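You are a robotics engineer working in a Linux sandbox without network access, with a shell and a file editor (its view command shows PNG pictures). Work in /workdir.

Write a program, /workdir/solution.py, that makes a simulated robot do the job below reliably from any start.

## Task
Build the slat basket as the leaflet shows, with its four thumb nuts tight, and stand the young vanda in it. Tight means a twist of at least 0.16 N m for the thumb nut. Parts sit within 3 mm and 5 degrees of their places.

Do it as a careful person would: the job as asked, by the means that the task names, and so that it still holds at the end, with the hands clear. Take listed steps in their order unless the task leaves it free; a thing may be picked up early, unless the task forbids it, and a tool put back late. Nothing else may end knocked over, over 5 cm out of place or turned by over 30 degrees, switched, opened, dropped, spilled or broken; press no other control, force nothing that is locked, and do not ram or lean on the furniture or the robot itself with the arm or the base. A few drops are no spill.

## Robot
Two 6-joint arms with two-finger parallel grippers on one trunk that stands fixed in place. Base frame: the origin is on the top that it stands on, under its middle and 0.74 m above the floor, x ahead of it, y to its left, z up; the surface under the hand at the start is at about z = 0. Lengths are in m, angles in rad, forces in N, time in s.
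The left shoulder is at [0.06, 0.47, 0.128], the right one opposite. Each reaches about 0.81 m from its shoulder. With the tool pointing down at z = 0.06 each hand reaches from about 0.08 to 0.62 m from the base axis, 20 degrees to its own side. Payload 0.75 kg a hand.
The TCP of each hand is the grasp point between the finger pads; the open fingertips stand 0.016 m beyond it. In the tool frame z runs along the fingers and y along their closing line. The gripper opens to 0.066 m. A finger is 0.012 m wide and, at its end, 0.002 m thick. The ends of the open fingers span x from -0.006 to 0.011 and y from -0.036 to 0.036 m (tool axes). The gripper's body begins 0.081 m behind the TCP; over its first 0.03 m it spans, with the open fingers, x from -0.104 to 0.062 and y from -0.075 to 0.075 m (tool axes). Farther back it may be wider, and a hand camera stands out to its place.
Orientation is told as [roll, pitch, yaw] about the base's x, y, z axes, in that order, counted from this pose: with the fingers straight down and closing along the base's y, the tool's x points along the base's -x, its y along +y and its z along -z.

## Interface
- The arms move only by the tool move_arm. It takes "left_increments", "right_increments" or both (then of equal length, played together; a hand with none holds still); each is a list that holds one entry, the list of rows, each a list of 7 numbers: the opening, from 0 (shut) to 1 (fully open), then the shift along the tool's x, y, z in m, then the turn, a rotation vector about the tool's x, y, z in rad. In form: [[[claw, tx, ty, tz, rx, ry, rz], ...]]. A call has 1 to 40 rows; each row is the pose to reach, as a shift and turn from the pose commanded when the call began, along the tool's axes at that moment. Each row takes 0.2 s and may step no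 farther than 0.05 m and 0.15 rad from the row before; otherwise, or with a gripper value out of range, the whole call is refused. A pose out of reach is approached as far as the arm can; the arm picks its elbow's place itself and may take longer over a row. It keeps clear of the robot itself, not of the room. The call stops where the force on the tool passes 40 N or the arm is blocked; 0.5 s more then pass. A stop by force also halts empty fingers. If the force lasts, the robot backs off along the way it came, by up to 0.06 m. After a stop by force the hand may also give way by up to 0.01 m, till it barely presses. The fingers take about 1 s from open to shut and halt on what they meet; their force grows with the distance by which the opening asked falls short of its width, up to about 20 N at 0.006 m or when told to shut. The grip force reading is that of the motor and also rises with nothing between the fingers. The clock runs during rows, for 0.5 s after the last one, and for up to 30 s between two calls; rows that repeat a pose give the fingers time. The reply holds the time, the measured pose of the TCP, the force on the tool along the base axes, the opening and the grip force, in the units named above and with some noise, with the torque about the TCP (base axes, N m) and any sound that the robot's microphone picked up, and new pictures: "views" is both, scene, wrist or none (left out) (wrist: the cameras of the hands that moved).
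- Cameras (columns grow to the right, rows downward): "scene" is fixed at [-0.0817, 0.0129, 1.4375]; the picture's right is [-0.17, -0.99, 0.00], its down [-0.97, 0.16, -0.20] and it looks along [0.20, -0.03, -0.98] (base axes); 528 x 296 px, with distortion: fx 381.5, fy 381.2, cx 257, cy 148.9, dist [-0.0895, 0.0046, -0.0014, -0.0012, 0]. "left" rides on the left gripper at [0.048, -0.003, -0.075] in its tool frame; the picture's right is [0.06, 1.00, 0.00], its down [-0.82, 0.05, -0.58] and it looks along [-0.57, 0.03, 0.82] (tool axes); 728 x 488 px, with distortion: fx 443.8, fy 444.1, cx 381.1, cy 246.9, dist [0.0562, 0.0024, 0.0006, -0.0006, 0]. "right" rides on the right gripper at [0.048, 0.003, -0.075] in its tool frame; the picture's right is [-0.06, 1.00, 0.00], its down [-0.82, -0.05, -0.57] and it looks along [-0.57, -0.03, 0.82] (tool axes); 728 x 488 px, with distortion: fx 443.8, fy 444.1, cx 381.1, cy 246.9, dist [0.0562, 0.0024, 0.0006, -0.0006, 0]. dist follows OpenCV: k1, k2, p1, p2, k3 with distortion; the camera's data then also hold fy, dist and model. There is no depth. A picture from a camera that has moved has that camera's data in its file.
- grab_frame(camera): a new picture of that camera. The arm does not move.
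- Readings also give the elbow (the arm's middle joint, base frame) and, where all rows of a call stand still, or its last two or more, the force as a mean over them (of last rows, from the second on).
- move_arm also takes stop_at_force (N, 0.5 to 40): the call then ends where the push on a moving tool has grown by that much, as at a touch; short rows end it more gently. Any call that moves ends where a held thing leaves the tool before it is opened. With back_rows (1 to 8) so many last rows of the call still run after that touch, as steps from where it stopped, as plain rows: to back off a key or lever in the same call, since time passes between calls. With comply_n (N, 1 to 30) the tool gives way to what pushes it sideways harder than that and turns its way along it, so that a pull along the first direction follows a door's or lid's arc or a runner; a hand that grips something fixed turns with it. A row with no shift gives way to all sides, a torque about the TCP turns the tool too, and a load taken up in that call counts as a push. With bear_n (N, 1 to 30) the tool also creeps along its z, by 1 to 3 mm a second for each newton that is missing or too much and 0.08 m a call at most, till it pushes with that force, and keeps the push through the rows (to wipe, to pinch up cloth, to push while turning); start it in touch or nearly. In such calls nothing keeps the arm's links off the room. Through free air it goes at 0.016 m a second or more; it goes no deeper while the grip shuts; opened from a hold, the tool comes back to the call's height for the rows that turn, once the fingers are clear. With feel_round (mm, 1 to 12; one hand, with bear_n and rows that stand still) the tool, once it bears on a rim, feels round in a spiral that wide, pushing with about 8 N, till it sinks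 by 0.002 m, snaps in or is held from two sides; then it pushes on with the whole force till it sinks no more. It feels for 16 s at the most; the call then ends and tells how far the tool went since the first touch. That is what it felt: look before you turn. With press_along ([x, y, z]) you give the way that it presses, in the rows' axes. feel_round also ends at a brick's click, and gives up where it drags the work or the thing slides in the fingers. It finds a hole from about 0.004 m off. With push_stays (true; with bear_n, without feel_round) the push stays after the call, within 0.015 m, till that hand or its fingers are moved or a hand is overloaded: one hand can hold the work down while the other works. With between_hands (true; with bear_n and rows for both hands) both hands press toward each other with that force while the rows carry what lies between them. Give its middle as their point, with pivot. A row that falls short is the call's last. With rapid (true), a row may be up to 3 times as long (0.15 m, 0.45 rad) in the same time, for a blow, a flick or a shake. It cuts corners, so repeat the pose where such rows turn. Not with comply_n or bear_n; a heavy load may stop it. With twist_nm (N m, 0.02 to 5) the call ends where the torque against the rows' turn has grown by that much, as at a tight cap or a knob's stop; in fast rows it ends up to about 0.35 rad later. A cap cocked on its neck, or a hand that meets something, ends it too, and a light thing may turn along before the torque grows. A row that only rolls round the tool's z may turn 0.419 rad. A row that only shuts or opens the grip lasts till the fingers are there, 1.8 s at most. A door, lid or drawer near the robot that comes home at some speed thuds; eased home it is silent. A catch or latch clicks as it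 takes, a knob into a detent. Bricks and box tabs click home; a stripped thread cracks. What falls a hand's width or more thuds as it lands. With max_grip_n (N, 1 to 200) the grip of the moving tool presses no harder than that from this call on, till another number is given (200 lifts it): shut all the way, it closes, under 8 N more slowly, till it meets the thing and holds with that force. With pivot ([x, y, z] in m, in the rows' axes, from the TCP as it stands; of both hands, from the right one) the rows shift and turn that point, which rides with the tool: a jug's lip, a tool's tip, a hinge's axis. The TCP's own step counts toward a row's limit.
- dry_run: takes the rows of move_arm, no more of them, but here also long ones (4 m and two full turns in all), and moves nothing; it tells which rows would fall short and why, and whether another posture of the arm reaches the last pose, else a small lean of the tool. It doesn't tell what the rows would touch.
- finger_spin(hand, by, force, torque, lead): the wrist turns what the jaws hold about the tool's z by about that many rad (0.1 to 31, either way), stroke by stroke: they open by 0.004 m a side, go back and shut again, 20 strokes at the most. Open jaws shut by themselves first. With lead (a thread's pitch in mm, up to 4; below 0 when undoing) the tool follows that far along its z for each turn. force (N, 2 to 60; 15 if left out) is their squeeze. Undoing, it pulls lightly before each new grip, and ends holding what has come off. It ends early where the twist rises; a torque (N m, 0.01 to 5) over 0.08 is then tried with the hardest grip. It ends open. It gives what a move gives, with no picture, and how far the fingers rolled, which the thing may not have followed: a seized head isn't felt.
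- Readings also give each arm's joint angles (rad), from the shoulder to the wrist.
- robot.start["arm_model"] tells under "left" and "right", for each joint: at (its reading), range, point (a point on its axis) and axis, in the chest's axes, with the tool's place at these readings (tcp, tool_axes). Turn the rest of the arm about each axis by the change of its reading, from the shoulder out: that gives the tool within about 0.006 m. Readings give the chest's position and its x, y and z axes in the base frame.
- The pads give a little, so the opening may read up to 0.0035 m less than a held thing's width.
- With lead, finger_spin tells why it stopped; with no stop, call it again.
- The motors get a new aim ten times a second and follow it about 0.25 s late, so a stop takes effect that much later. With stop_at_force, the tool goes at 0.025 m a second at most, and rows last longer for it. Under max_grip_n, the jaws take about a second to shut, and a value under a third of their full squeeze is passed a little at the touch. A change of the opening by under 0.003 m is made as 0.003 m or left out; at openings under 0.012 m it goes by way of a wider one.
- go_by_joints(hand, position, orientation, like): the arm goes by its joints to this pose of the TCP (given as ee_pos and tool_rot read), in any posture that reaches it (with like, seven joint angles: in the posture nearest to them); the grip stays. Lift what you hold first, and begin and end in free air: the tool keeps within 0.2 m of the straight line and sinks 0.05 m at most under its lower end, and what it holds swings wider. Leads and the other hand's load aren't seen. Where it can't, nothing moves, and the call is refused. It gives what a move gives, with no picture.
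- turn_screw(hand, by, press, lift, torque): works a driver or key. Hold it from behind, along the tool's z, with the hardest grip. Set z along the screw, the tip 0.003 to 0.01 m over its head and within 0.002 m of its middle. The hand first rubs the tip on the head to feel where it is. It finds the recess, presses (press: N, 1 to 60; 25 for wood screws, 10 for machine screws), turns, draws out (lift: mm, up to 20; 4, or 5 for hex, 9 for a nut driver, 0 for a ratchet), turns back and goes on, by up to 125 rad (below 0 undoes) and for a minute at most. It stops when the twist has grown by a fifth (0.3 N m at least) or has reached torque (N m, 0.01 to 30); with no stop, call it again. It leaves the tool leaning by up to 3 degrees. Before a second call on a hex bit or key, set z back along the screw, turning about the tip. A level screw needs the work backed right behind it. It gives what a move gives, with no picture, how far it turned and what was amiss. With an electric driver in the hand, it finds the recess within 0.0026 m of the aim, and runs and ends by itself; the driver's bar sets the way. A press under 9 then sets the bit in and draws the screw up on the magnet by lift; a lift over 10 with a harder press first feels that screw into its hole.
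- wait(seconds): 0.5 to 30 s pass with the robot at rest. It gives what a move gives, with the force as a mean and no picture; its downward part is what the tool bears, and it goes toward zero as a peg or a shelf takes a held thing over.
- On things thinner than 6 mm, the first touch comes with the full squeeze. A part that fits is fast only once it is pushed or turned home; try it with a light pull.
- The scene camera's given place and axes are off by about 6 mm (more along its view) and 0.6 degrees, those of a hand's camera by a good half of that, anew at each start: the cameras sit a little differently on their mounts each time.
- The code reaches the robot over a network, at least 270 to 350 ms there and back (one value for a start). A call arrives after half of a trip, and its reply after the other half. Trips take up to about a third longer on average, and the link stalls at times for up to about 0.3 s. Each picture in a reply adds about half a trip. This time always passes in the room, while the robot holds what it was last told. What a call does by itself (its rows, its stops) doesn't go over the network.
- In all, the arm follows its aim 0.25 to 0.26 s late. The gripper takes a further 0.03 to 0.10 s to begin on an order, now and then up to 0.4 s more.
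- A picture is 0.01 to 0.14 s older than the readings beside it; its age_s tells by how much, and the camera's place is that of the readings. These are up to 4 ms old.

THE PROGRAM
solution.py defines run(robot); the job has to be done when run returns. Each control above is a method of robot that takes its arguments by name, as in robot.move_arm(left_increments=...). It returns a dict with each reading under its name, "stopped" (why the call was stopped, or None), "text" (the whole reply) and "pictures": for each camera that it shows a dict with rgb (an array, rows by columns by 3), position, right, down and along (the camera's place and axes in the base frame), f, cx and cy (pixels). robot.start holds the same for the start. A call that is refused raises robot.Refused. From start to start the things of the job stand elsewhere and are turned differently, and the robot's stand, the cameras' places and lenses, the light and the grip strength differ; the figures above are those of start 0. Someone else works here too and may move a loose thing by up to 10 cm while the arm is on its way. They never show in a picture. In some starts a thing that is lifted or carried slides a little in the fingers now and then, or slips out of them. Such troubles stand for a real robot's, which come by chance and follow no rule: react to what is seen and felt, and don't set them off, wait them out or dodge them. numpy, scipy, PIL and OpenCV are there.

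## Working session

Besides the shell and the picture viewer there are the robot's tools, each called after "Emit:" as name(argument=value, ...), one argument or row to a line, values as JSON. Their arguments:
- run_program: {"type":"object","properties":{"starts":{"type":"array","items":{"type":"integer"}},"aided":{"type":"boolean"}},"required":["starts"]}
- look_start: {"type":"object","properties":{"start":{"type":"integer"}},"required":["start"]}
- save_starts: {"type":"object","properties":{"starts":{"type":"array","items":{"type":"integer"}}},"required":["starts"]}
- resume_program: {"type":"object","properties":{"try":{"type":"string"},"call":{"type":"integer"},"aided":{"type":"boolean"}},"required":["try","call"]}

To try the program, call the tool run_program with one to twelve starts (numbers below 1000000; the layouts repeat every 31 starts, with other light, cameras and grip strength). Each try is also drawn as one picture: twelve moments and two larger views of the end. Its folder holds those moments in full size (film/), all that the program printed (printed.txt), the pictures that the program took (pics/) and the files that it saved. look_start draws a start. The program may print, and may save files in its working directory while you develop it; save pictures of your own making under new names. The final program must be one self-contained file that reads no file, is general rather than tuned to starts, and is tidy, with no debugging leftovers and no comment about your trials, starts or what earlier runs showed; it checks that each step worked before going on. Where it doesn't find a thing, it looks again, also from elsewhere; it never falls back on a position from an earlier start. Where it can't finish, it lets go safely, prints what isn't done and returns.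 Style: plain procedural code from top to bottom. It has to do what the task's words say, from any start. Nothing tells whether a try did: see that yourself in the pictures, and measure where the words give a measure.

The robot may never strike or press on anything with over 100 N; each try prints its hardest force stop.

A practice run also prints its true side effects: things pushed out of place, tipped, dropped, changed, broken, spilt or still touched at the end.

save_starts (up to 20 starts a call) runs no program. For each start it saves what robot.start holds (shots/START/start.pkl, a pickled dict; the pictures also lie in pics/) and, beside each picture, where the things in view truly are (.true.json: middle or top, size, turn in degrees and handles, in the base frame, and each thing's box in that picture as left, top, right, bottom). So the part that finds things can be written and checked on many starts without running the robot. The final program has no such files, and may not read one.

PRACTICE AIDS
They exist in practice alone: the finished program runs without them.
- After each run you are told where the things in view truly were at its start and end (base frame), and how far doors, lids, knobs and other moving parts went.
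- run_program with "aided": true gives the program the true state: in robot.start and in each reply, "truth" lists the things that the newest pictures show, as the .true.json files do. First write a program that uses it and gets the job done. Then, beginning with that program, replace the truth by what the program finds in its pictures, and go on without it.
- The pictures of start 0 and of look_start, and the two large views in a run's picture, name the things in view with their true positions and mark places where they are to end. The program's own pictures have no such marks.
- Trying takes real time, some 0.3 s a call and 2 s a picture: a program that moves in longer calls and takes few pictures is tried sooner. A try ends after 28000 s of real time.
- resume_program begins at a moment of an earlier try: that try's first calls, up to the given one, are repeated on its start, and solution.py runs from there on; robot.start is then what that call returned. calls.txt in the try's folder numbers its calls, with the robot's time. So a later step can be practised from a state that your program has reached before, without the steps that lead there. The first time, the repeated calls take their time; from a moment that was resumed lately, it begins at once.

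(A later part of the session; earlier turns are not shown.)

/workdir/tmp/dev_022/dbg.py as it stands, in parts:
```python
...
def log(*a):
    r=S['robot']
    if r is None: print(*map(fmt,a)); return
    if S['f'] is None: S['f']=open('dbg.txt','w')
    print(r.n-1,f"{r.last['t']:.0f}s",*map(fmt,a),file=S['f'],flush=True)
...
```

```bash
cd /workdir && cut -c1-260 runs/025_start0/dbg.txt; cat runs/025_start0/printed.txt
```

```text
398 948s gauge vanda 3 2.78 [ 291.2 -407.     0. ] -66.94 [  0.   0. 100.]
399 952s basket fit 1272 0.79 [ 0.3 -2.1 -0.5 -3.  -1.   5.4]
399 952s PLAN vanda 15 right 19 1.76 grip [  1.5   0.  136.6] axis [-68.2   0.  -73.2] drop 0.00
400 957s vanda check [(np.float64(16.281740307807922), np.int64(20)), (np.float64(28.5114825963974), np.int64(34))]
400 957s take right vanda 19 True [ 0. -0.  0.]
403 963s lowered [ 0.7 -0.7  0.7]
404 964s gripped 11.80
410 979s lowered [0.2 0.3 2. ]
414 994s basket fit 548 0.79 [ 0.4 -0.7 -0.9 -2.9  7.6 -3.3]
415 999s basket fit 648 0.71 [-1.7 -0.7 -0.   3.5  9.2  1.1]
417 1009s basket fit 856 0.81 [-0.8 -0.2 -1.1 -1.1 -2.3  2.7]
417 1009s gauge vanda 3 1.95 [346.6  18.6  28. ] -0.35 [  0.   0. 100.]
417 1009s    truth [('hanger', array([346.,  82., 128.]), 1.0, 0), ('hanger', array([347., -39., 128.]), 1.0, 0), ('young ', array([352.,  20., 127.]), 0.0, 0)]
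417 1009s VANDA [-0.8  3. ] -1.09
419 1024s vanda check [(np.float64(6.427730493247509), np.int64(20)), (np.float64(27.386983778327703), np.int64(35))]
419 1024s take right vanda 22 True [ 0.  0. -0.]
422 1030s lowered [ 0.3 -0.3  0.1]
423 1032s gripped 11.60
427 1040s lowered [0.1 0.5 1.1]
431 1055s basket fit 731 0.81 [-0.1 -0.5 -0.4 -5.6 10.5 -2.9]
432 1061s basket fit 784 0.79 [ 0.2 -0.1 -1.   0.4 -4.6  4.8]
434 1071s basket fit 909 0.79 [-0.9 -0.1 -0.7 -0.6 -2.2  2.1]
434 1071s gauge vanda 3 1.96 [345.6  21.8  28. ] 1.00 [  0.   0. 100.]
434 1071s    truth [('hanger', array([346.,  82., 128.]), 1.0, 0), ('hanger', array([347., -39., 128.]), 1.0, 0), ('young ', array([351.,  22., 127.]), 1.0, 0)]
434 1071s VANDA [-0.2  0.3] 0.23
434 1071s VANDA done True [('hanger', array([346.,  82., 128.]), 1.0, 0), ('hanger', array([347., -39., 128.]), 1.0, 0), ('young ', array([351.,  22., 127.]), 1.0, 0)]
434 1071s CHECKPOINT b cpu 4 real 191 [ -2.1 -14.5 -18.7  -0.    0.9  -2.2] [ 2.2 10.4  9.6  2.1  4.5  2.3] [ -1.4 -21.8 -16.3   2.4   9.   -0. ] [2.9 7.9 8.3 3.8 5.7 3.1]
```

```bash
cd /workdir && cp -r dev tmp/dev_026 && cat > solution.py <<'EOF'
import sys,traceback; sys.path.insert(0,'/workdir/dev')
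import dbg,exp
def run(robot):
    try: exp.run(robot)
    except Exception:
        dbg.log(traceback.format_exc()); print('EXC',traceback.format_exc()[-200:])
EOF
python3 dev/build.py | tail -5; df -h /workdir | tail -1; du -sh runs; free -g | head -2
```

```text
unused local tip in press_basket
unused local layer in layer_seats
unused globals ['layer_seats', 'rod_shape']
twice []
2104 lines
/dev/vda        252G   12G   70G  15% /
7.9G	runs
               total        used        free      shared  buff/cache   available
Mem:               3           0           3           0           0           3
```

Emit:
run_program(
  starts=[32,33,34,35,36,37,38,39,40,41,42,43],
)

```text
start 32: the program ran to its end; ended at 1769 s after 654 calls; force stops 0; side effects: none; picture: runs/026_start32/film.png
truly, at the start (base frame, m): dark slat middle [0.331, -0.194, 0.007], turned 3.0 degrees; dark slat middle [0.487, 0.045, 0.007], turned -91.0 degrees; pale slat middle [0.392, 0.201, 0.007], turned 179.0 degrees; pale slat middle [0.225, 0.221, 0.007], turned 169.0 degrees; pale slat middle [0.136, 0.005, 0.007], turned -59.0 degrees; pale slat middle [0.275, -0.145, 0.007], turned 1.0 degrees; dark slat middle [0.465, 0.298, 0.007], turned -124.0 degrees; dark slat middle [0.437, 0.155, 0.007], turned 8.0 degrees; pale slat middle [0.263, 0.15, 0.007], turned -2.0 degrees; pale slat middle [0.121, -0.234, 0.007], turned 28.0 degrees; pale slat middle [0.267, -0.093, 0.007], turned 0.0 degrees; pale slat middle [0.35, 0.405, 0.007], turned -121.0 degrees; hanger strap middle [0.255, 0.301, 0.03], turned 7.0 degrees; hanger strap middle [0.219, -0.363, 0.03], turned 160.0 degrees; young vanda middle [0.486, -0.393, 0.1], turned -159.0 degrees; thumb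 nut middle [0.222, 0.063, 0.006], turned 172.0 degrees
truly, at the end (base frame, m): dark slat middle [0.288, 0.029, 0.021], turned -93.0 degrees; pale slat middle [0.407, 0.022, 0.049], turned -93.0 degrees; pale slat middle [0.351, 0.086, 0.035], turned -3.0 degrees; pale slat middle [0.344, -0.034, 0.091], turned 177.0 degrees; pale slat middle [0.345, -0.034, 0.035], turned 177.0 degrees; dark slat middle [0.344, -0.034, 0.063], turned 177.0 degrees; dark slat middle [0.408, 0.022, 0.021], turned 87.0 degrees; pale slat middle [0.407, 0.023, 0.077], turned -93.0 degrees; pale slat middle [0.288, 0.029, 0.049], turned -93.0 degrees; pale slat middle [0.287, 0.03, 0.077], turned 87.0 degrees; pale slat middle [0.35, 0.085, 0.091], turned 177.0 degrees; hanger strap middle [0.352, 0.086, 0.127], turned -3.0 degrees; hanger strap middle [0.345, -0.035, 0.127], turned -3.0 degrees; young vanda middle [0.342, 0.028, 0.127], turned 177.0 degrees; thumb nut middle [0.291, 0.089, 0.106], turned -15.0 degrees; thumb nut middle [0.411, 0.082, 0.106], turned 9.0 degrees

start 33: the program ran to its end; ended at 1999 s after 702 calls; force stops 0; side effects: none; picture: runs/026_start33/film.png
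truly, at the start (base frame, m): dark slat middle [0.27, -0.413, 0.007], turned 31.0 degrees; dark slat middle [0.477, -0.018, 0.007], turned -89.0 degrees; pale slat middle [0.384, 0.281, 0.007], turned 86.0 degrees; pale slat middle [0.252, 0.066, 0.007], turned -88.0 degrees; pale slat middle [0.451, -0.338, 0.007], turned -76.0 degrees; pale slat middle [0.156, -0.08, 0.007], turned 4.0 degrees; dark slat middle [0.441, 0.16, 0.007], turned -12.0 degrees; dark slat middle [0.443, 0.088, 0.007], turned 2.0 degrees; pale slat middle [0.255, 0.359, 0.007], turned -156.0 degrees; pale slat middle [0.402, -0.207, 0.007], turned 178.0 degrees; pale slat middle [0.284, -0.148, 0.007], turned -12.0 degrees; pale slat middle [0.528, 0.324, 0.007], turned 2.0 degrees; hanger strap middle [0.278, 0.264, 0.03], turned 0.0 degrees; hanger strap middle [0.246, -0.264, 0.03], turned -3.0 degrees; young vanda middle [0.536, -0.375, 0.1], turned 96.0 degrees; thumb nut middle [0.484, 0.232, 0.006], turned 58.0 degrees
truly, at the end (base frame, m): dark slat middle [0.379, 0.002, 0.021], turned 101.0 degrees; pale slat middle [0.261, -0.02, 0.049], turned 101.0 degrees; pale slat middle [0.331, -0.068, 0.091], turned 11.0 degrees; pale slat middle [0.378, 0.003, 0.049], turned -79.0 degrees; dark slat middle [0.261, -0.02, 0.021], turned -79.0 degrees; dark slat middle [0.309, 0.05, 0.063], turned -169.0 degrees; pale slat middle [0.309, 0.05, 0.035], turned 11.0 degrees; pale slat middle [0.331, -0.067, 0.035], turned 11.0 degrees; pale slat middle [0.378, 0.002, 0.077], turned -79.0 degrees; pale slat middle [0.261, -0.02, 0.077], turned -79.0 degrees; hanger strap middle [0.309, 0.05, 0.127], turned 11.0 degrees; hanger strap middle [0.331, -0.067, 0.128], turned -169.0 degrees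; young vanda middle [0.325, -0.006, 0.127], turned 10.0 degrees; thumb nut middle [0.272, -0.079, 0.106], turned -119.0 degrees; thumb nut middle [0.249, 0.039, 0.106], turned -110.0 degrees; thumb nut middle [0.39, -0.056, 0.106], turned -113.0 degrees

start 34: the program ran to its end; ended at 2064 s after 775 calls; force stops 2, the hardest at 43 N; side effects: none; picture: runs/026_start34/film.png
truly, at the start (base frame, m): dark slat middle [0.404, -0.119, 0.007], turned -7.0 degrees; dark slat middle [0.357, -0.29, 0.007], turned -77.0 degrees; pale slat middle [0.461, 0.308, 0.007], turned 3.0 degrees; pale slat middle [0.171, 0.057, 0.007], turned 90.0 degrees; pale slat middle [0.443, -0.056, 0.007], turned -1.0 degrees; pale slat middle [0.22, -0.091, 0.007], turned -159.0 degrees; dark slat middle [0.439, 0.257, 0.007], turned 9.0 degrees; dark slat middle [0.373, 0.196, 0.007], turned 5.0 degrees; pale slat middle [0.486, 0.422, 0.007], turned -10.0 degrees; pale slat middle [0.376, -0.021, 0.007], turned 1.0 degrees; pale slat middle [0.233, -0.189, 0.007], turned 168.0 degrees; pale slat middle [0.225, 0.403, 0.007], turned 2.0 degrees; hanger strap middle [0.29, 0.309, 0.03], turned 125.0 degrees; young vanda middle [0.574, -0.287, 0.1], turned 73.0 degrees; thumb nut middle [0.102, 0.082, 0.006], turned -54.0 degrees; thumb nut middle [0.484, 0.201, 0.006], turned -13.0 degrees
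truly, at the end (base frame, m): dark slat middle [0.359, 0.168, 0.063], turned -2.0 degrees; dark slat middle [0.355, 0.049, 0.063], turned -2.0 degrees; pale slat middle [0.354, 0.049, 0.035], turned -2.0 degrees; pale slat middle [0.417, 0.107, 0.077], turned -92.0 degrees; pale slat middle [0.359, 0.17, 0.091], turned 178.0 degrees; pale slat middle [0.298, 0.111, 0.049], turned -92.0 degrees; dark slat middle [0.417, 0.107, 0.021], turned -92.0 degrees; dark slat middle [0.297, 0.11, 0.021], turned -92.0 degrees; pale slat middle [0.359, 0.169, 0.035], turned 178.0 degrees; pale slat middle [0.355, 0.05, 0.091], turned 178.0 degrees; pale slat middle [0.297, 0.111, 0.077], turned 88.0 degrees; pale slat middle [0.417, 0.107, 0.049], turned -92.0 degrees; hanger strap middle [0.355, 0.048, 0.127], turned -2.0 degrees; hanger strap middle [0.36, 0.168, 0.128], turned -2.0 degrees; young vanda middle [0.354, 0.11, 0.127], turned 178.0 degrees; thumb nut middle [0.299, 0.171, 0.106], turned 93.0 degrees

start 35: the program ran to its end; ended at 1816 s after 648 calls; force stops 0; side effects: none; picture: runs/026_start35/film.png
truly, at the start (base frame, m): dark slat middle [0.414, -0.163, 0.007], turned 1.0 degrees; dark slat middle [0.349, -0.096, 0.007], turned -2.0 degrees; pale slat middle [0.35, 0.291, 0.007], turned 77.0 degrees; pale slat middle [0.127, 0.245, 0.007], turned 6.0 degrees; pale slat middle [0.383, -0.049, 0.007], turned -4.0 degrees; pale slat middle [0.126, -0.085, 0.007], turned -172.0 degrees; dark slat middle [0.432, 0.389, 0.007], turned -102.0 degrees; dark slat middle [0.42, 0.058, 0.007], turned -101.0 degrees; pale slat middle [0.315, 0.488, 0.007], turned 11.0 degrees; pale slat middle [0.234, -0.143, 0.007], turned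 -10.0 degrees; pale slat middle [0.167, -0.315, 0.007], turned -7.0 degrees; pale slat middle [0.198, 0.31, 0.007], turned 4.0 degrees; hanger strap middle [0.202, 0.358, 0.03], turned -5.0 degrees; hanger strap middle [0.194, -0.194, 0.03], turned 5.0 degrees; young vanda middle [0.514, -0.281, 0.1], turned -54.0 degrees; thumb nut middle [0.105, 0.177, 0.006], turned -55.0 degrees
truly, at the end (base frame, m): dark slat middle [0.31, 0.138, 0.063], turned 175.0 degrees; dark slat middle [0.3, 0.018, 0.063], turned -4.0 degrees; pale slat middle [0.365, 0.073, 0.049], turned -95.0 degrees; pale slat middle [0.311, 0.137, 0.035], turned -4.0 degrees; pale slat middle [0.311, 0.139, 0.091], turned -5.0 degrees; pale slat middle [0.246, 0.083, 0.077], turned -94.0 degrees; dark slat middle [0.246, 0.082, 0.021], turned 86.0 degrees; dark slat middle [0.365, 0.074, 0.021], turned 85.0 degrees; pale slat middle [0.246, 0.082, 0.049], turned -95.0 degrees; pale slat middle [0.301, 0.018, 0.035], turned -5.0 degrees; pale slat middle [0.301, 0.019, 0.091], turned -5.0 degrees; pale slat middle [0.365, 0.073, 0.077], turned 85.0 degrees; hanger strap middle [0.311, 0.137, 0.128], turned 175.0 degrees; hanger strap middle [0.301, 0.018, 0.127], turned 175.0 degrees; young vanda middle [0.31, 0.076, 0.127], turned -6.0 degrees; thumb nut middle [0.371, 0.133, 0.106], turned 99.0 degrees

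start 36: the program ran to its end; ended at 827 s after 358 calls; force stops 0; side effects: none; picture: runs/026_start36/film.png
truly, at the start (base frame, m): dark slat middle [0.448, -0.349, 0.007], turned 6.0 degrees; dark slat middle [0.38, -0.254, 0.007], turned -1.0 degrees; pale slat middle [0.456, 0.267, 0.007], turned 106.0 degrees; pale slat middle [0.246, 0.121, 0.007], turned 9.0 degrees; pale slat middle [0.443, -0.197, 0.007], turned -18.0 degrees; pale slat middle [0.065, -0.166, 0.007], turned 125.0 degrees; dark slat middle [0.428, 0.106, 0.007], turned -2.0 degrees; dark slat middle [0.431, 0.069, 0.007], turned 2.0 degrees; pale slat middle [0.481, -0.071, 0.007], turned 66.0 degrees; pale slat middle [0.218, -0.311, 0.007], turned -3.0 degrees; pale slat middle [0.228, -0.213, 0.007], turned 5.0 degrees; pale slat middle [0.278, 0.306, 0.007], turned 15.0 degrees; hanger strap middle [0.302, 0.196, 0.03], turned 18.0 degrees; hanger strap middle [0.176, -0.419, 0.03], turned 86.0 degrees; young vanda middle [0.408, -0.485, 0.1], turned -91.0 degrees; thumb nut middle [0.065, 0.077, 0.006], turned 36.0 degrees
truly, at the end (base frame, m): dark slat middle [0.409, -0.098, 0.021], turned -89.0 degrees; dark slat middle [0.348, -0.04, 0.063], turned -179.0 degrees; pale slat middle [0.29, -0.102, 0.077], turned 92.0 degrees; pale slat middle [0.351, -0.16, 0.091], turned 2.0 degrees; pale slat middle [0.29, -0.102, 0.049], turned -88.0 degrees; pale slat middle [0.409, -0.098, 0.049], turned 92.0 degrees; dark slat middle [0.289, -0.102, 0.021], turned 92.0 degrees; dark slat middle [0.35, -0.16, 0.063], turned 2.0 degrees; pale slat middle [0.409, -0.098, 0.077], turned 91.0 degrees; pale slat middle [0.351, -0.16, 0.035], turned -178.0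 degrees; pale slat middle [0.348, -0.041, 0.035], turned -178.0 degrees; pale slat middle [0.348, -0.041, 0.091], turned 2.0 degrees; hanger strap middle [0.302, 0.196, 0.03], turned 18.0 degrees; hanger strap middle [0.176, -0.419, 0.03], turned 86.0 degrees; young vanda middle [0.408, -0.485, 0.1], turned -91.0 degrees; thumb nut middle [0.065, 0.077, 0.006], turned 36.0 degrees
Not done: part 13

start 37: the program ran to its end; ended at 901 s after 361 calls; force stops 0; side effects: none; picture: runs/026_start37/film.png
truly, at the start (base frame, m): dark slat middle [0.333, -0.175, 0.007], turned 3.0 degrees; dark slat middle [0.391, -0.132, 0.007], turned -3.0 degrees; pale slat middle [0.372, 0.318, 0.007], turned 5.0 degrees; pale slat middle [0.315, 0.484, 0.007], turned 11.0 degrees; pale slat middle [0.388, -0.032, 0.007], turned -9.0 degrees; pale slat middle [0.22, -0.098, 0.007], turned 9.0 degrees; dark slat middle [0.381, 0.242, 0.007], turned 8.0 degrees; dark slat middle [0.245, 0.313, 0.007], turned -94.0 degrees; pale slat middle [0.091, 0.185, 0.007], turned 59.0 degrees; pale slat middle [0.086, -0.169, 0.007], turned -165.0 degrees; pale slat middle [0.208, -0.04, 0.007], turned -2.0 degrees; pale slat middle [0.536, 0.377, 0.007], turned -141.0 degrees; hanger strap middle [0.107, 0.31, 0.03], turned 2.0 degrees; hanger strap middle [0.43, 0.08, 0.03], turned 108.0 degrees; young vanda middle [0.397, -0.351, 0.1], turned 32.0 degrees; thumb nut middle [0.101, -0.055, 0.006], turned 124.0 degrees
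truly, at the end (base frame, m): dark slat middle [0.243, 0.083, 0.021], turned -91.0 degrees; dark slat middle [0.302, 0.022, 0.063], turned 0.0 degrees; pale slat middle [0.303, 0.142, 0.035], turned 179.0 degrees; pale slat middle [0.362, 0.081, 0.077], turned 90.0 degrees; pale slat middle [0.302, 0.022, 0.09], turned 180.0 degrees; pale slat middle [0.242, 0.083, 0.077], turned -90.0 degrees; dark slat middle [0.303, 0.142, 0.063], turned -1.0 degrees; dark slat middle [0.363, 0.082, 0.021], turned 90.0 degrees; pale slat middle [0.362, 0.082, 0.049], turned -90.0 degrees; pale slat middle [0.302, 0.022, 0.035], turned -1.0 degrees; pale slat middle [0.303, 0.142, 0.09], turned 0.0 degrees; pale slat middle [0.243, 0.083, 0.049], turned -91.0 degrees; hanger strap middle [0.109, 0.337, 0.03], turned 7.0 degrees; hanger strap middle [0.302, 0.023, 0.127], turned 0.0 degrees; young vanda middle [0.397, -0.351, 0.1], turned 32.0 degrees; thumb nut middle [0.101, -0.055, 0.006], turned 124.0 degrees
Not done: part 14

start 38: the program did not end by itself; ended at 868 s after 345 calls; force stops 0; side effects: sb nut is still touched; picture: runs/026_start38/film.png
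truly, at the start (base frame, m): dark slat middle [0.439, -0.328, 0.007], turned 12.0 degrees; dark slat middle [0.449, -0.248, 0.007], turned -1.0 degrees; pale slat middle [0.51, -0.04, 0.007], turned -95.0 degrees; pale slat middle [0.236, 0.116, 0.007], turned -7.0 degrees; pale slat middle [0.448, -0.199, 0.007], turned 2.0 degrees; pale slat middle [0.287, -0.324, 0.007], turned -62.0 degrees; dark slat middle [0.395, 0.235, 0.007], turned -158.0 degrees; dark slat middle [0.443, 0.073, 0.007], turned -1.0 degrees; pale slat middle [0.166, 0.014, 0.007], turned -5.0 degrees; pale slat middle [0.308, -0.476, 0.007], turned -1.0 degrees; pale slat middle [0.177, -0.14, 0.007], turned 33.0 degrees; pale slat middle [0.221, 0.173, 0.007], turned 4.0 degrees; hanger strap middle [0.231, 0.266, 0.03], turned 35.0 degrees; hanger strap middle [0.107, -0.25, 0.03], turned 7.0 degrees; young vanda middle [0.476, -0.452, 0.1], turned 64.0 degrees; thumb nut middle [0.51, 0.233, 0.006], turned 7.0 degrees
truly, at the end (base frame, m): dark slat middle [0.285, -0.028, 0.021], turned 90.0 degrees; dark slat middle [0.405, -0.027, 0.021], turned 90.0 degrees; pale slat middle [0.404, -0.026, 0.077], turned -90.0 degrees; pale slat middle [0.345, -0.086, 0.09], turned -180.0 degrees; pale slat middle [0.345, -0.087, 0.035], turned -179.0 degrees; dark slat middle [0.345, 0.033, 0.063], turned -179.0 degrees; dark slat middle [0.346, -0.086, 0.063], turned -180.0 degrees; pale slat middle [0.345, 0.033, 0.09], turned -180.0 degrees; pale slat middle [0.286, -0.028, 0.049], turned 90.0 degrees; pale slat middle [0.405, -0.026, 0.049], turned 90.0 degrees; pale slat middle [0.286, -0.028, 0.077], turned 90.0 degrees; hanger strap middle [0.344, 0.034, 0.127], turned 0.0 degrees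; hanger strap middle [0.345, -0.087, 0.127], turned 0.0 degrees; young vanda middle [0.476, -0.452, 0.1], turned 64.0 degrees; thumb nut middle [0.405, 0.034, 0.112], turned 15.0 degrees; thumb nut middle [0.094, 0.067, 0.006], turned 125.0 degrees

start 39: the program ran to its end; ended at 1875 s after 708 calls; force stops 0; side effects: none; picture: runs/026_start39/film.png
truly, at the start (base frame, m): dark slat middle [0.408, -0.193, 0.007], turned 3.0 degrees; dark slat middle [0.392, -0.148, 0.007], turned -4.0 degrees; pale slat middle [0.441, 0.209, 0.007], turned 16.0 degrees; pale slat middle [0.275, 0.213, 0.007], turned -4.0 degrees; pale slat middle [0.442, -0.091, 0.007], turned 4.0 degrees; pale slat middle [0.412, -0.244, 0.007], turned -174.0 degrees; dark slat middle [0.485, 0.312, 0.007], turned -165.0 degrees; dark slat middle [0.241, 0.402, 0.007], turned -25.0 degrees; pale slat middle [0.27, 0.153, 0.007], turned -5.0 degrees; pale slat middle [0.16, -0.288, 0.007], turned 67.0 degrees; pale slat middle [0.193, -0.108, 0.007], turned 15.0 degrees; pale slat middle [0.11, 0.205, 0.007], turned -105.0 degrees; hanger strap middle [0.274, 0.282, 0.03], turned -5.0 degrees; hanger strap middle [0.345, -0.403, 0.03], turned 159.0 degrees; young vanda middle [0.577, -0.329, 0.1], turned 85.0 degrees; thumb nut middle [0.199, 0.098, 0.006], turned 79.0 degrees
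truly, at the end (base frame, m): dark slat middle [0.294, 0.033, 0.021], turned -95.0 degrees; dark slat middle [0.349, -0.032, 0.063], turned -5.0 degrees; pale slat middle [0.359, 0.087, 0.091], turned 175.0 degrees; pale slat middle [0.294, 0.033, 0.077], turned -95.0 degrees; pale slat middle [0.294, 0.033, 0.049], turned -95.0 degrees; dark slat middle [0.414, 0.023, 0.021], turned 85.0 degrees; dark slat middle [0.359, 0.088, 0.063], turned -5.0 degrees; pale slat middle [0.413, 0.023, 0.077], turned -95.0 degrees; pale slat middle [0.349, -0.033, 0.091], turned -5.0 degrees; pale slat middle [0.348, -0.032, 0.035], turned -5.0 degrees; pale slat middle [0.413, 0.023, 0.049], turned -95.0 degrees; hanger strap middle [0.359, 0.088, 0.127], turned -5.0 degrees; hanger strap middle [0.349, -0.031, 0.128], turned -5.0 degrees; young vanda middle [0.359, 0.028, 0.127], turned -6.0 degrees; thumb nut middle [0.418, 0.083, 0.106], turned -175.0 degrees; thumb nut middle [0.298, 0.093, 0.106], turned 31.0 degrees

start 40: the program ran to its end; ended at 1768 s after 649 calls; force stops 1, the hardest at 40 N; side effects: none; picture: runs/026_start40/film.png
truly, at the start (base frame, m): dark slat middle [0.502, -0.323, 0.007], turned -1.0 degrees; dark slat middle [0.447, -0.277, 0.007], turned 7.0 degrees; pale slat middle [0.399, 0.149, 0.007], turned 6.0 degrees; pale slat middle [0.486, 0.283, 0.007], turned 164.0 degrees; pale slat middle [0.438, -0.226, 0.007], turned -3.0 degrees; pale slat middle [0.244, -0.264, 0.007], turned -3.0 degrees; dark slat middle [0.444, 0.101, 0.007], turned 2.0 degrees; dark slat middle [0.4, 0.047, 0.007], turned 1.0 degrees; pale slat middle [0.135, 0.071, 0.007], turned 55.0 degrees; pale slat middle [0.255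, -0.31, 0.007], turned -1.0 degrees; pale slat middle [0.183, -0.181, 0.007], turned 20.0 degrees; pale slat middle [0.192, 0.321, 0.007], turned -62.0 degrees; hanger strap middle [0.204, 0.186, 0.03], turned -171.0 degrees; hanger strap middle [0.279, -0.439, 0.03], turned 159.0 degrees; young vanda middle [0.516, -0.436, 0.1], turned -137.0 degrees; thumb nut middle [0.23, -0.057, 0.006], turned -67.0 degrees
truly, at the end (base frame, m): dark slat middle [0.275, -0.047, 0.021], turned 74.0 degrees; dark slat middle [0.39, -0.08, 0.021], turned 74.0 degrees; pale slat middle [0.349, -0.006, 0.091], turned 164.0 degrees; pale slat middle [0.275, -0.046, 0.077], turned 74.0 degrees; pale slat middle [0.39, -0.079, 0.049], turned 74.0 degrees; pale slat middle [0.315, -0.121, 0.035], turned 164.0 degrees; dark slat middle [0.349, -0.006, 0.063], turned -16.0 degrees; dark slat middle [0.316, -0.12, 0.063], turned -16.0 degrees; pale slat middle [0.389, -0.08, 0.077], turned 74.0 degrees; pale slat middle [0.275, -0.047, 0.049], turned -106.0 degrees; pale slat middle [0.349, -0.005, 0.035], turned 164.0 degrees; pale slat middle [0.315, -0.12, 0.091], turned -16.0 degrees; hanger strap middle [0.35, -0.005, 0.127], turned -16.0 degrees; hanger strap middle [0.316, -0.122, 0.128], turned -16.0 degrees; young vanda middle [0.329, -0.062, 0.127], turned 163.0 degrees; thumb nut middle [0.258, -0.104, 0.106], turned -90.0 degrees

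start 41: the program ran to its end; ended at 1658 s after 609 calls; force stops 0; side effects: none; picture: runs/026_start41/film.png
truly, at the start (base frame, m): dark slat middle [0.448, -0.242, 0.007], turned -9.0 degrees; dark slat middle [0.441, -0.165, 0.007], turned 3.0 degrees; pale slat middle [0.464, 0.364, 0.007], turned 76.0 degrees; pale slat middle [0.224, 0.214, 0.007], turned -5.0 degrees; pale slat middle [0.5, -0.022, 0.007], turned -81.0 degrees; pale slat middle [0.239, -0.186, 0.007], turned -2.0 degrees; dark slat middle [0.447, 0.175, 0.007], turned 175.0 degrees; dark slat middle [0.374, 0.372, 0.007], turned -60.0 degrees; pale slat middle [0.222, 0.158, 0.007], turned 4.0 degrees; pale slat middle [0.247, -0.293, 0.007], turned 178.0 degrees; pale slat middle [0.335, -0.108, 0.007], turned -13.0 degrees; pale slat middle [0.224, 0.277, 0.007], turned -4.0 degrees; hanger strap middle [0.228, 0.363, 0.03], turned -172.0 degrees; hanger strap middle [0.212, -0.365, 0.03], turned 13.0 degrees; young vanda middle [0.487, -0.375, 0.1], turned -37.0 degrees; thumb nut middle [0.138, 0.087, 0.006], turned -91.0 degrees
truly, at the end (base frame, m): dark slat middle [0.35, -0.032, 0.063], turned -179.0 degrees; dark slat middle [0.289, 0.027, 0.021], turned 90.0 degrees; pale slat middle [0.408, 0.028, 0.049], turned -89.0 degrees; pale slat middle [0.408, 0.028, 0.077], turned 91.0 degrees; pale slat middle [0.348, 0.087, 0.091], turned -179.0 degrees; pale slat middle [0.289, 0.027, 0.077], turned 90.0 degrees; dark slat middle [0.409, 0.028, 0.021], turned 91.0 degrees; dark slat middle [0.347, 0.088, 0.063], turned -179.0 degrees; pale slat middle [0.348, 0.088, 0.035], turned 1.0 degrees; pale slat middle [0.349, -0.032, 0.035],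 turned -179.0 degrees; pale slat middle [0.289, 0.027, 0.049], turned 91.0 degrees; pale slat middle [0.349, -0.033, 0.091], turned 1.0 degrees; hanger strap middle [0.349, 0.089, 0.127], turned 1.0 degrees; hanger strap middle [0.349, -0.031, 0.127], turned 1.0 degrees; young vanda middle [0.355, 0.028, 0.127], turned -1.0 degrees; thumb nut middle [0.408, 0.089, 0.106], turned 62.0 degrees

start 42: the program ran to its end; ended at 1835 s after 695 calls; force stops 0; side effects: none; picture: runs/026_start42/film.png
truly, at the start (base frame, m): dark slat middle [0.505, -0.388, 0.007], turned 175.0 degrees; dark slat middle [0.446, -0.197, 0.007], turned -2.0 degrees; pale slat middle [0.441, 0.236, 0.007], turned -9.0 degrees; pale slat middle [0.206, 0.324, 0.007], turned 173.0 degrees; pale slat middle [0.43, -0.13, 0.007], turned 8.0 degrees; pale slat middle [0.181, -0.178, 0.007], turned 2.0 degrees; dark slat middle [0.415, 0.173, 0.007], turned 1.0 degrees; dark slat middle [0.389, 0.12, 0.007], turned -16.0 degrees; pale slat middle [0.157, -0.045, 0.007], turned 87.0 degrees; pale slat middle [0.245, -0.263, 0.007], turned 0.0 degrees; pale slat middle [0.241, -0.024, 0.007], turned -85.0 degrees; pale slat middle [0.258, 0.178, 0.007], turned -81.0 degrees; hanger strap middle [0.436, 0.347, 0.03], turned -67.0 degrees; hanger strap middle [0.198, -0.306, 0.03], turned 179.0 degrees; young vanda middle [0.444, -0.317, 0.1], turned 0.0 degrees; thumb nut middle [0.332, 0.236, 0.006], turned -80.0 degrees
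truly, at the end (base frame, m): dark slat middle [0.336, -0.066, 0.063], turned -7.0 degrees; dark slat middle [0.403, -0.014, 0.021], turned -97.0 degrees; pale slat middle [0.284, 0.0, 0.077], turned -97.0 degrees; pale slat middle [0.285, 0.0, 0.049], turned -97.0 degrees; pale slat middle [0.403, -0.014, 0.049], turned -97.0 degrees; pale slat middle [0.403, -0.015, 0.077], turned -97.0 degrees; dark slat middle [0.284, 0.001, 0.021], turned -97.0 degrees; pale slat middle [0.337, -0.066, 0.035], turned 173.0 degrees; pale slat middle [0.351, 0.052, 0.035], turned 173.0 degrees; hanger strap middle [0.352, 0.054, 0.128], turned 173.0 degrees; hanger strap middle [0.336, -0.065, 0.128], turned -7.0 degrees; young vanda middle [0.349, -0.009, 0.127], turned -7.0 degrees; thumb nut middle [0.277, -0.059, 0.106], turned 87.0 degrees; thumb nut middle [0.292, 0.06, 0.106], turned -166.0 degrees; thumb nut middle [0.411, 0.046, 0.107], turned 25.0 degrees; thumb nut middle [0.396, -0.073, 0.106], turned -103.0 degrees

start 43: the program ran to its end; ended at 796 s after 316 calls; force stops 0; side effects: none; picture: runs/026_start43/film.png
truly, at the start (base frame, m): dark slat middle [0.387, -0.047, 0.007], turned -6.0 degrees; dark slat middle [0.385, -0.116, 0.007], turned -4.0 degrees; pale slat middle [0.458, 0.323, 0.007], turned -84.0 degrees; pale slat middle [0.243, 0.257, 0.007], turned 7.0 degrees; pale slat middle [0.285, -0.353, 0.007], turned -31.0 degrees; pale slat middle [0.129, -0.102, 0.007], turned 2.0 degrees; dark slat middle [0.063, 0.186, 0.007], turned 78.0 degrees; dark slat middle [0.393, 0.214, 0.007], turned 0.0 degrees; pale slat middle [0.226, 0.196, 0.007], turned -10.0 degrees; pale slat middle [0.293, -0.161, 0.007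], turned 3.0 degrees; pale slat middle [0.16, -0.027, 0.007], turned -6.0 degrees; pale slat middle [0.24, 0.307, 0.007], turned 1.0 degrees; hanger strap middle [0.342, 0.398, 0.03], turned 129.0 degrees; hanger strap middle [0.512, -0.323, 0.03], turned 172.0 degrees; young vanda middle [0.473, -0.229, 0.1], turned 11.0 degrees; thumb nut middle [0.227, 0.36, 0.006], turned -128.0 degrees
truly, at the end (base frame, m): dark slat middle [0.302, 0.142, 0.063], turned 0.0 degrees; dark slat middle [0.303, 0.023, 0.063], turned 0.0 degrees; pale slat middle [0.362, 0.082, 0.077], turned 90.0 degrees; pale slat middle [0.361, 0.082, 0.049], turned 90.0 degrees; pale slat middle [0.302, 0.022, 0.035], turned 180.0 degrees; pale slat middle [0.302, 0.022, 0.09], turned -180.0 degrees; dark slat middle [0.362, 0.083, 0.021], turned -90.0 degrees; dark slat middle [0.242, 0.082, 0.021], turned 90.0 degrees; pale slat middle [0.243, 0.082, 0.049], turned -90.0 degrees; pale slat middle [0.242, 0.082, 0.077], turned 90.0 degrees; pale slat middle [0.302, 0.142, 0.09], turned -180.0 degrees; pale slat middle [0.302, 0.142, 0.035], turned 0.0 degrees; hanger strap middle [0.302, 0.023, 0.127], turned -180.0 degrees; hanger strap middle [0.512, -0.323, 0.03], turned 172.0 degrees; young vanda middle [0.473, -0.229, 0.1], turned 11.0 degrees; thumb nut middle [0.227, 0.36, 0.006], turned -128.0 degrees
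Not done: part 14
```

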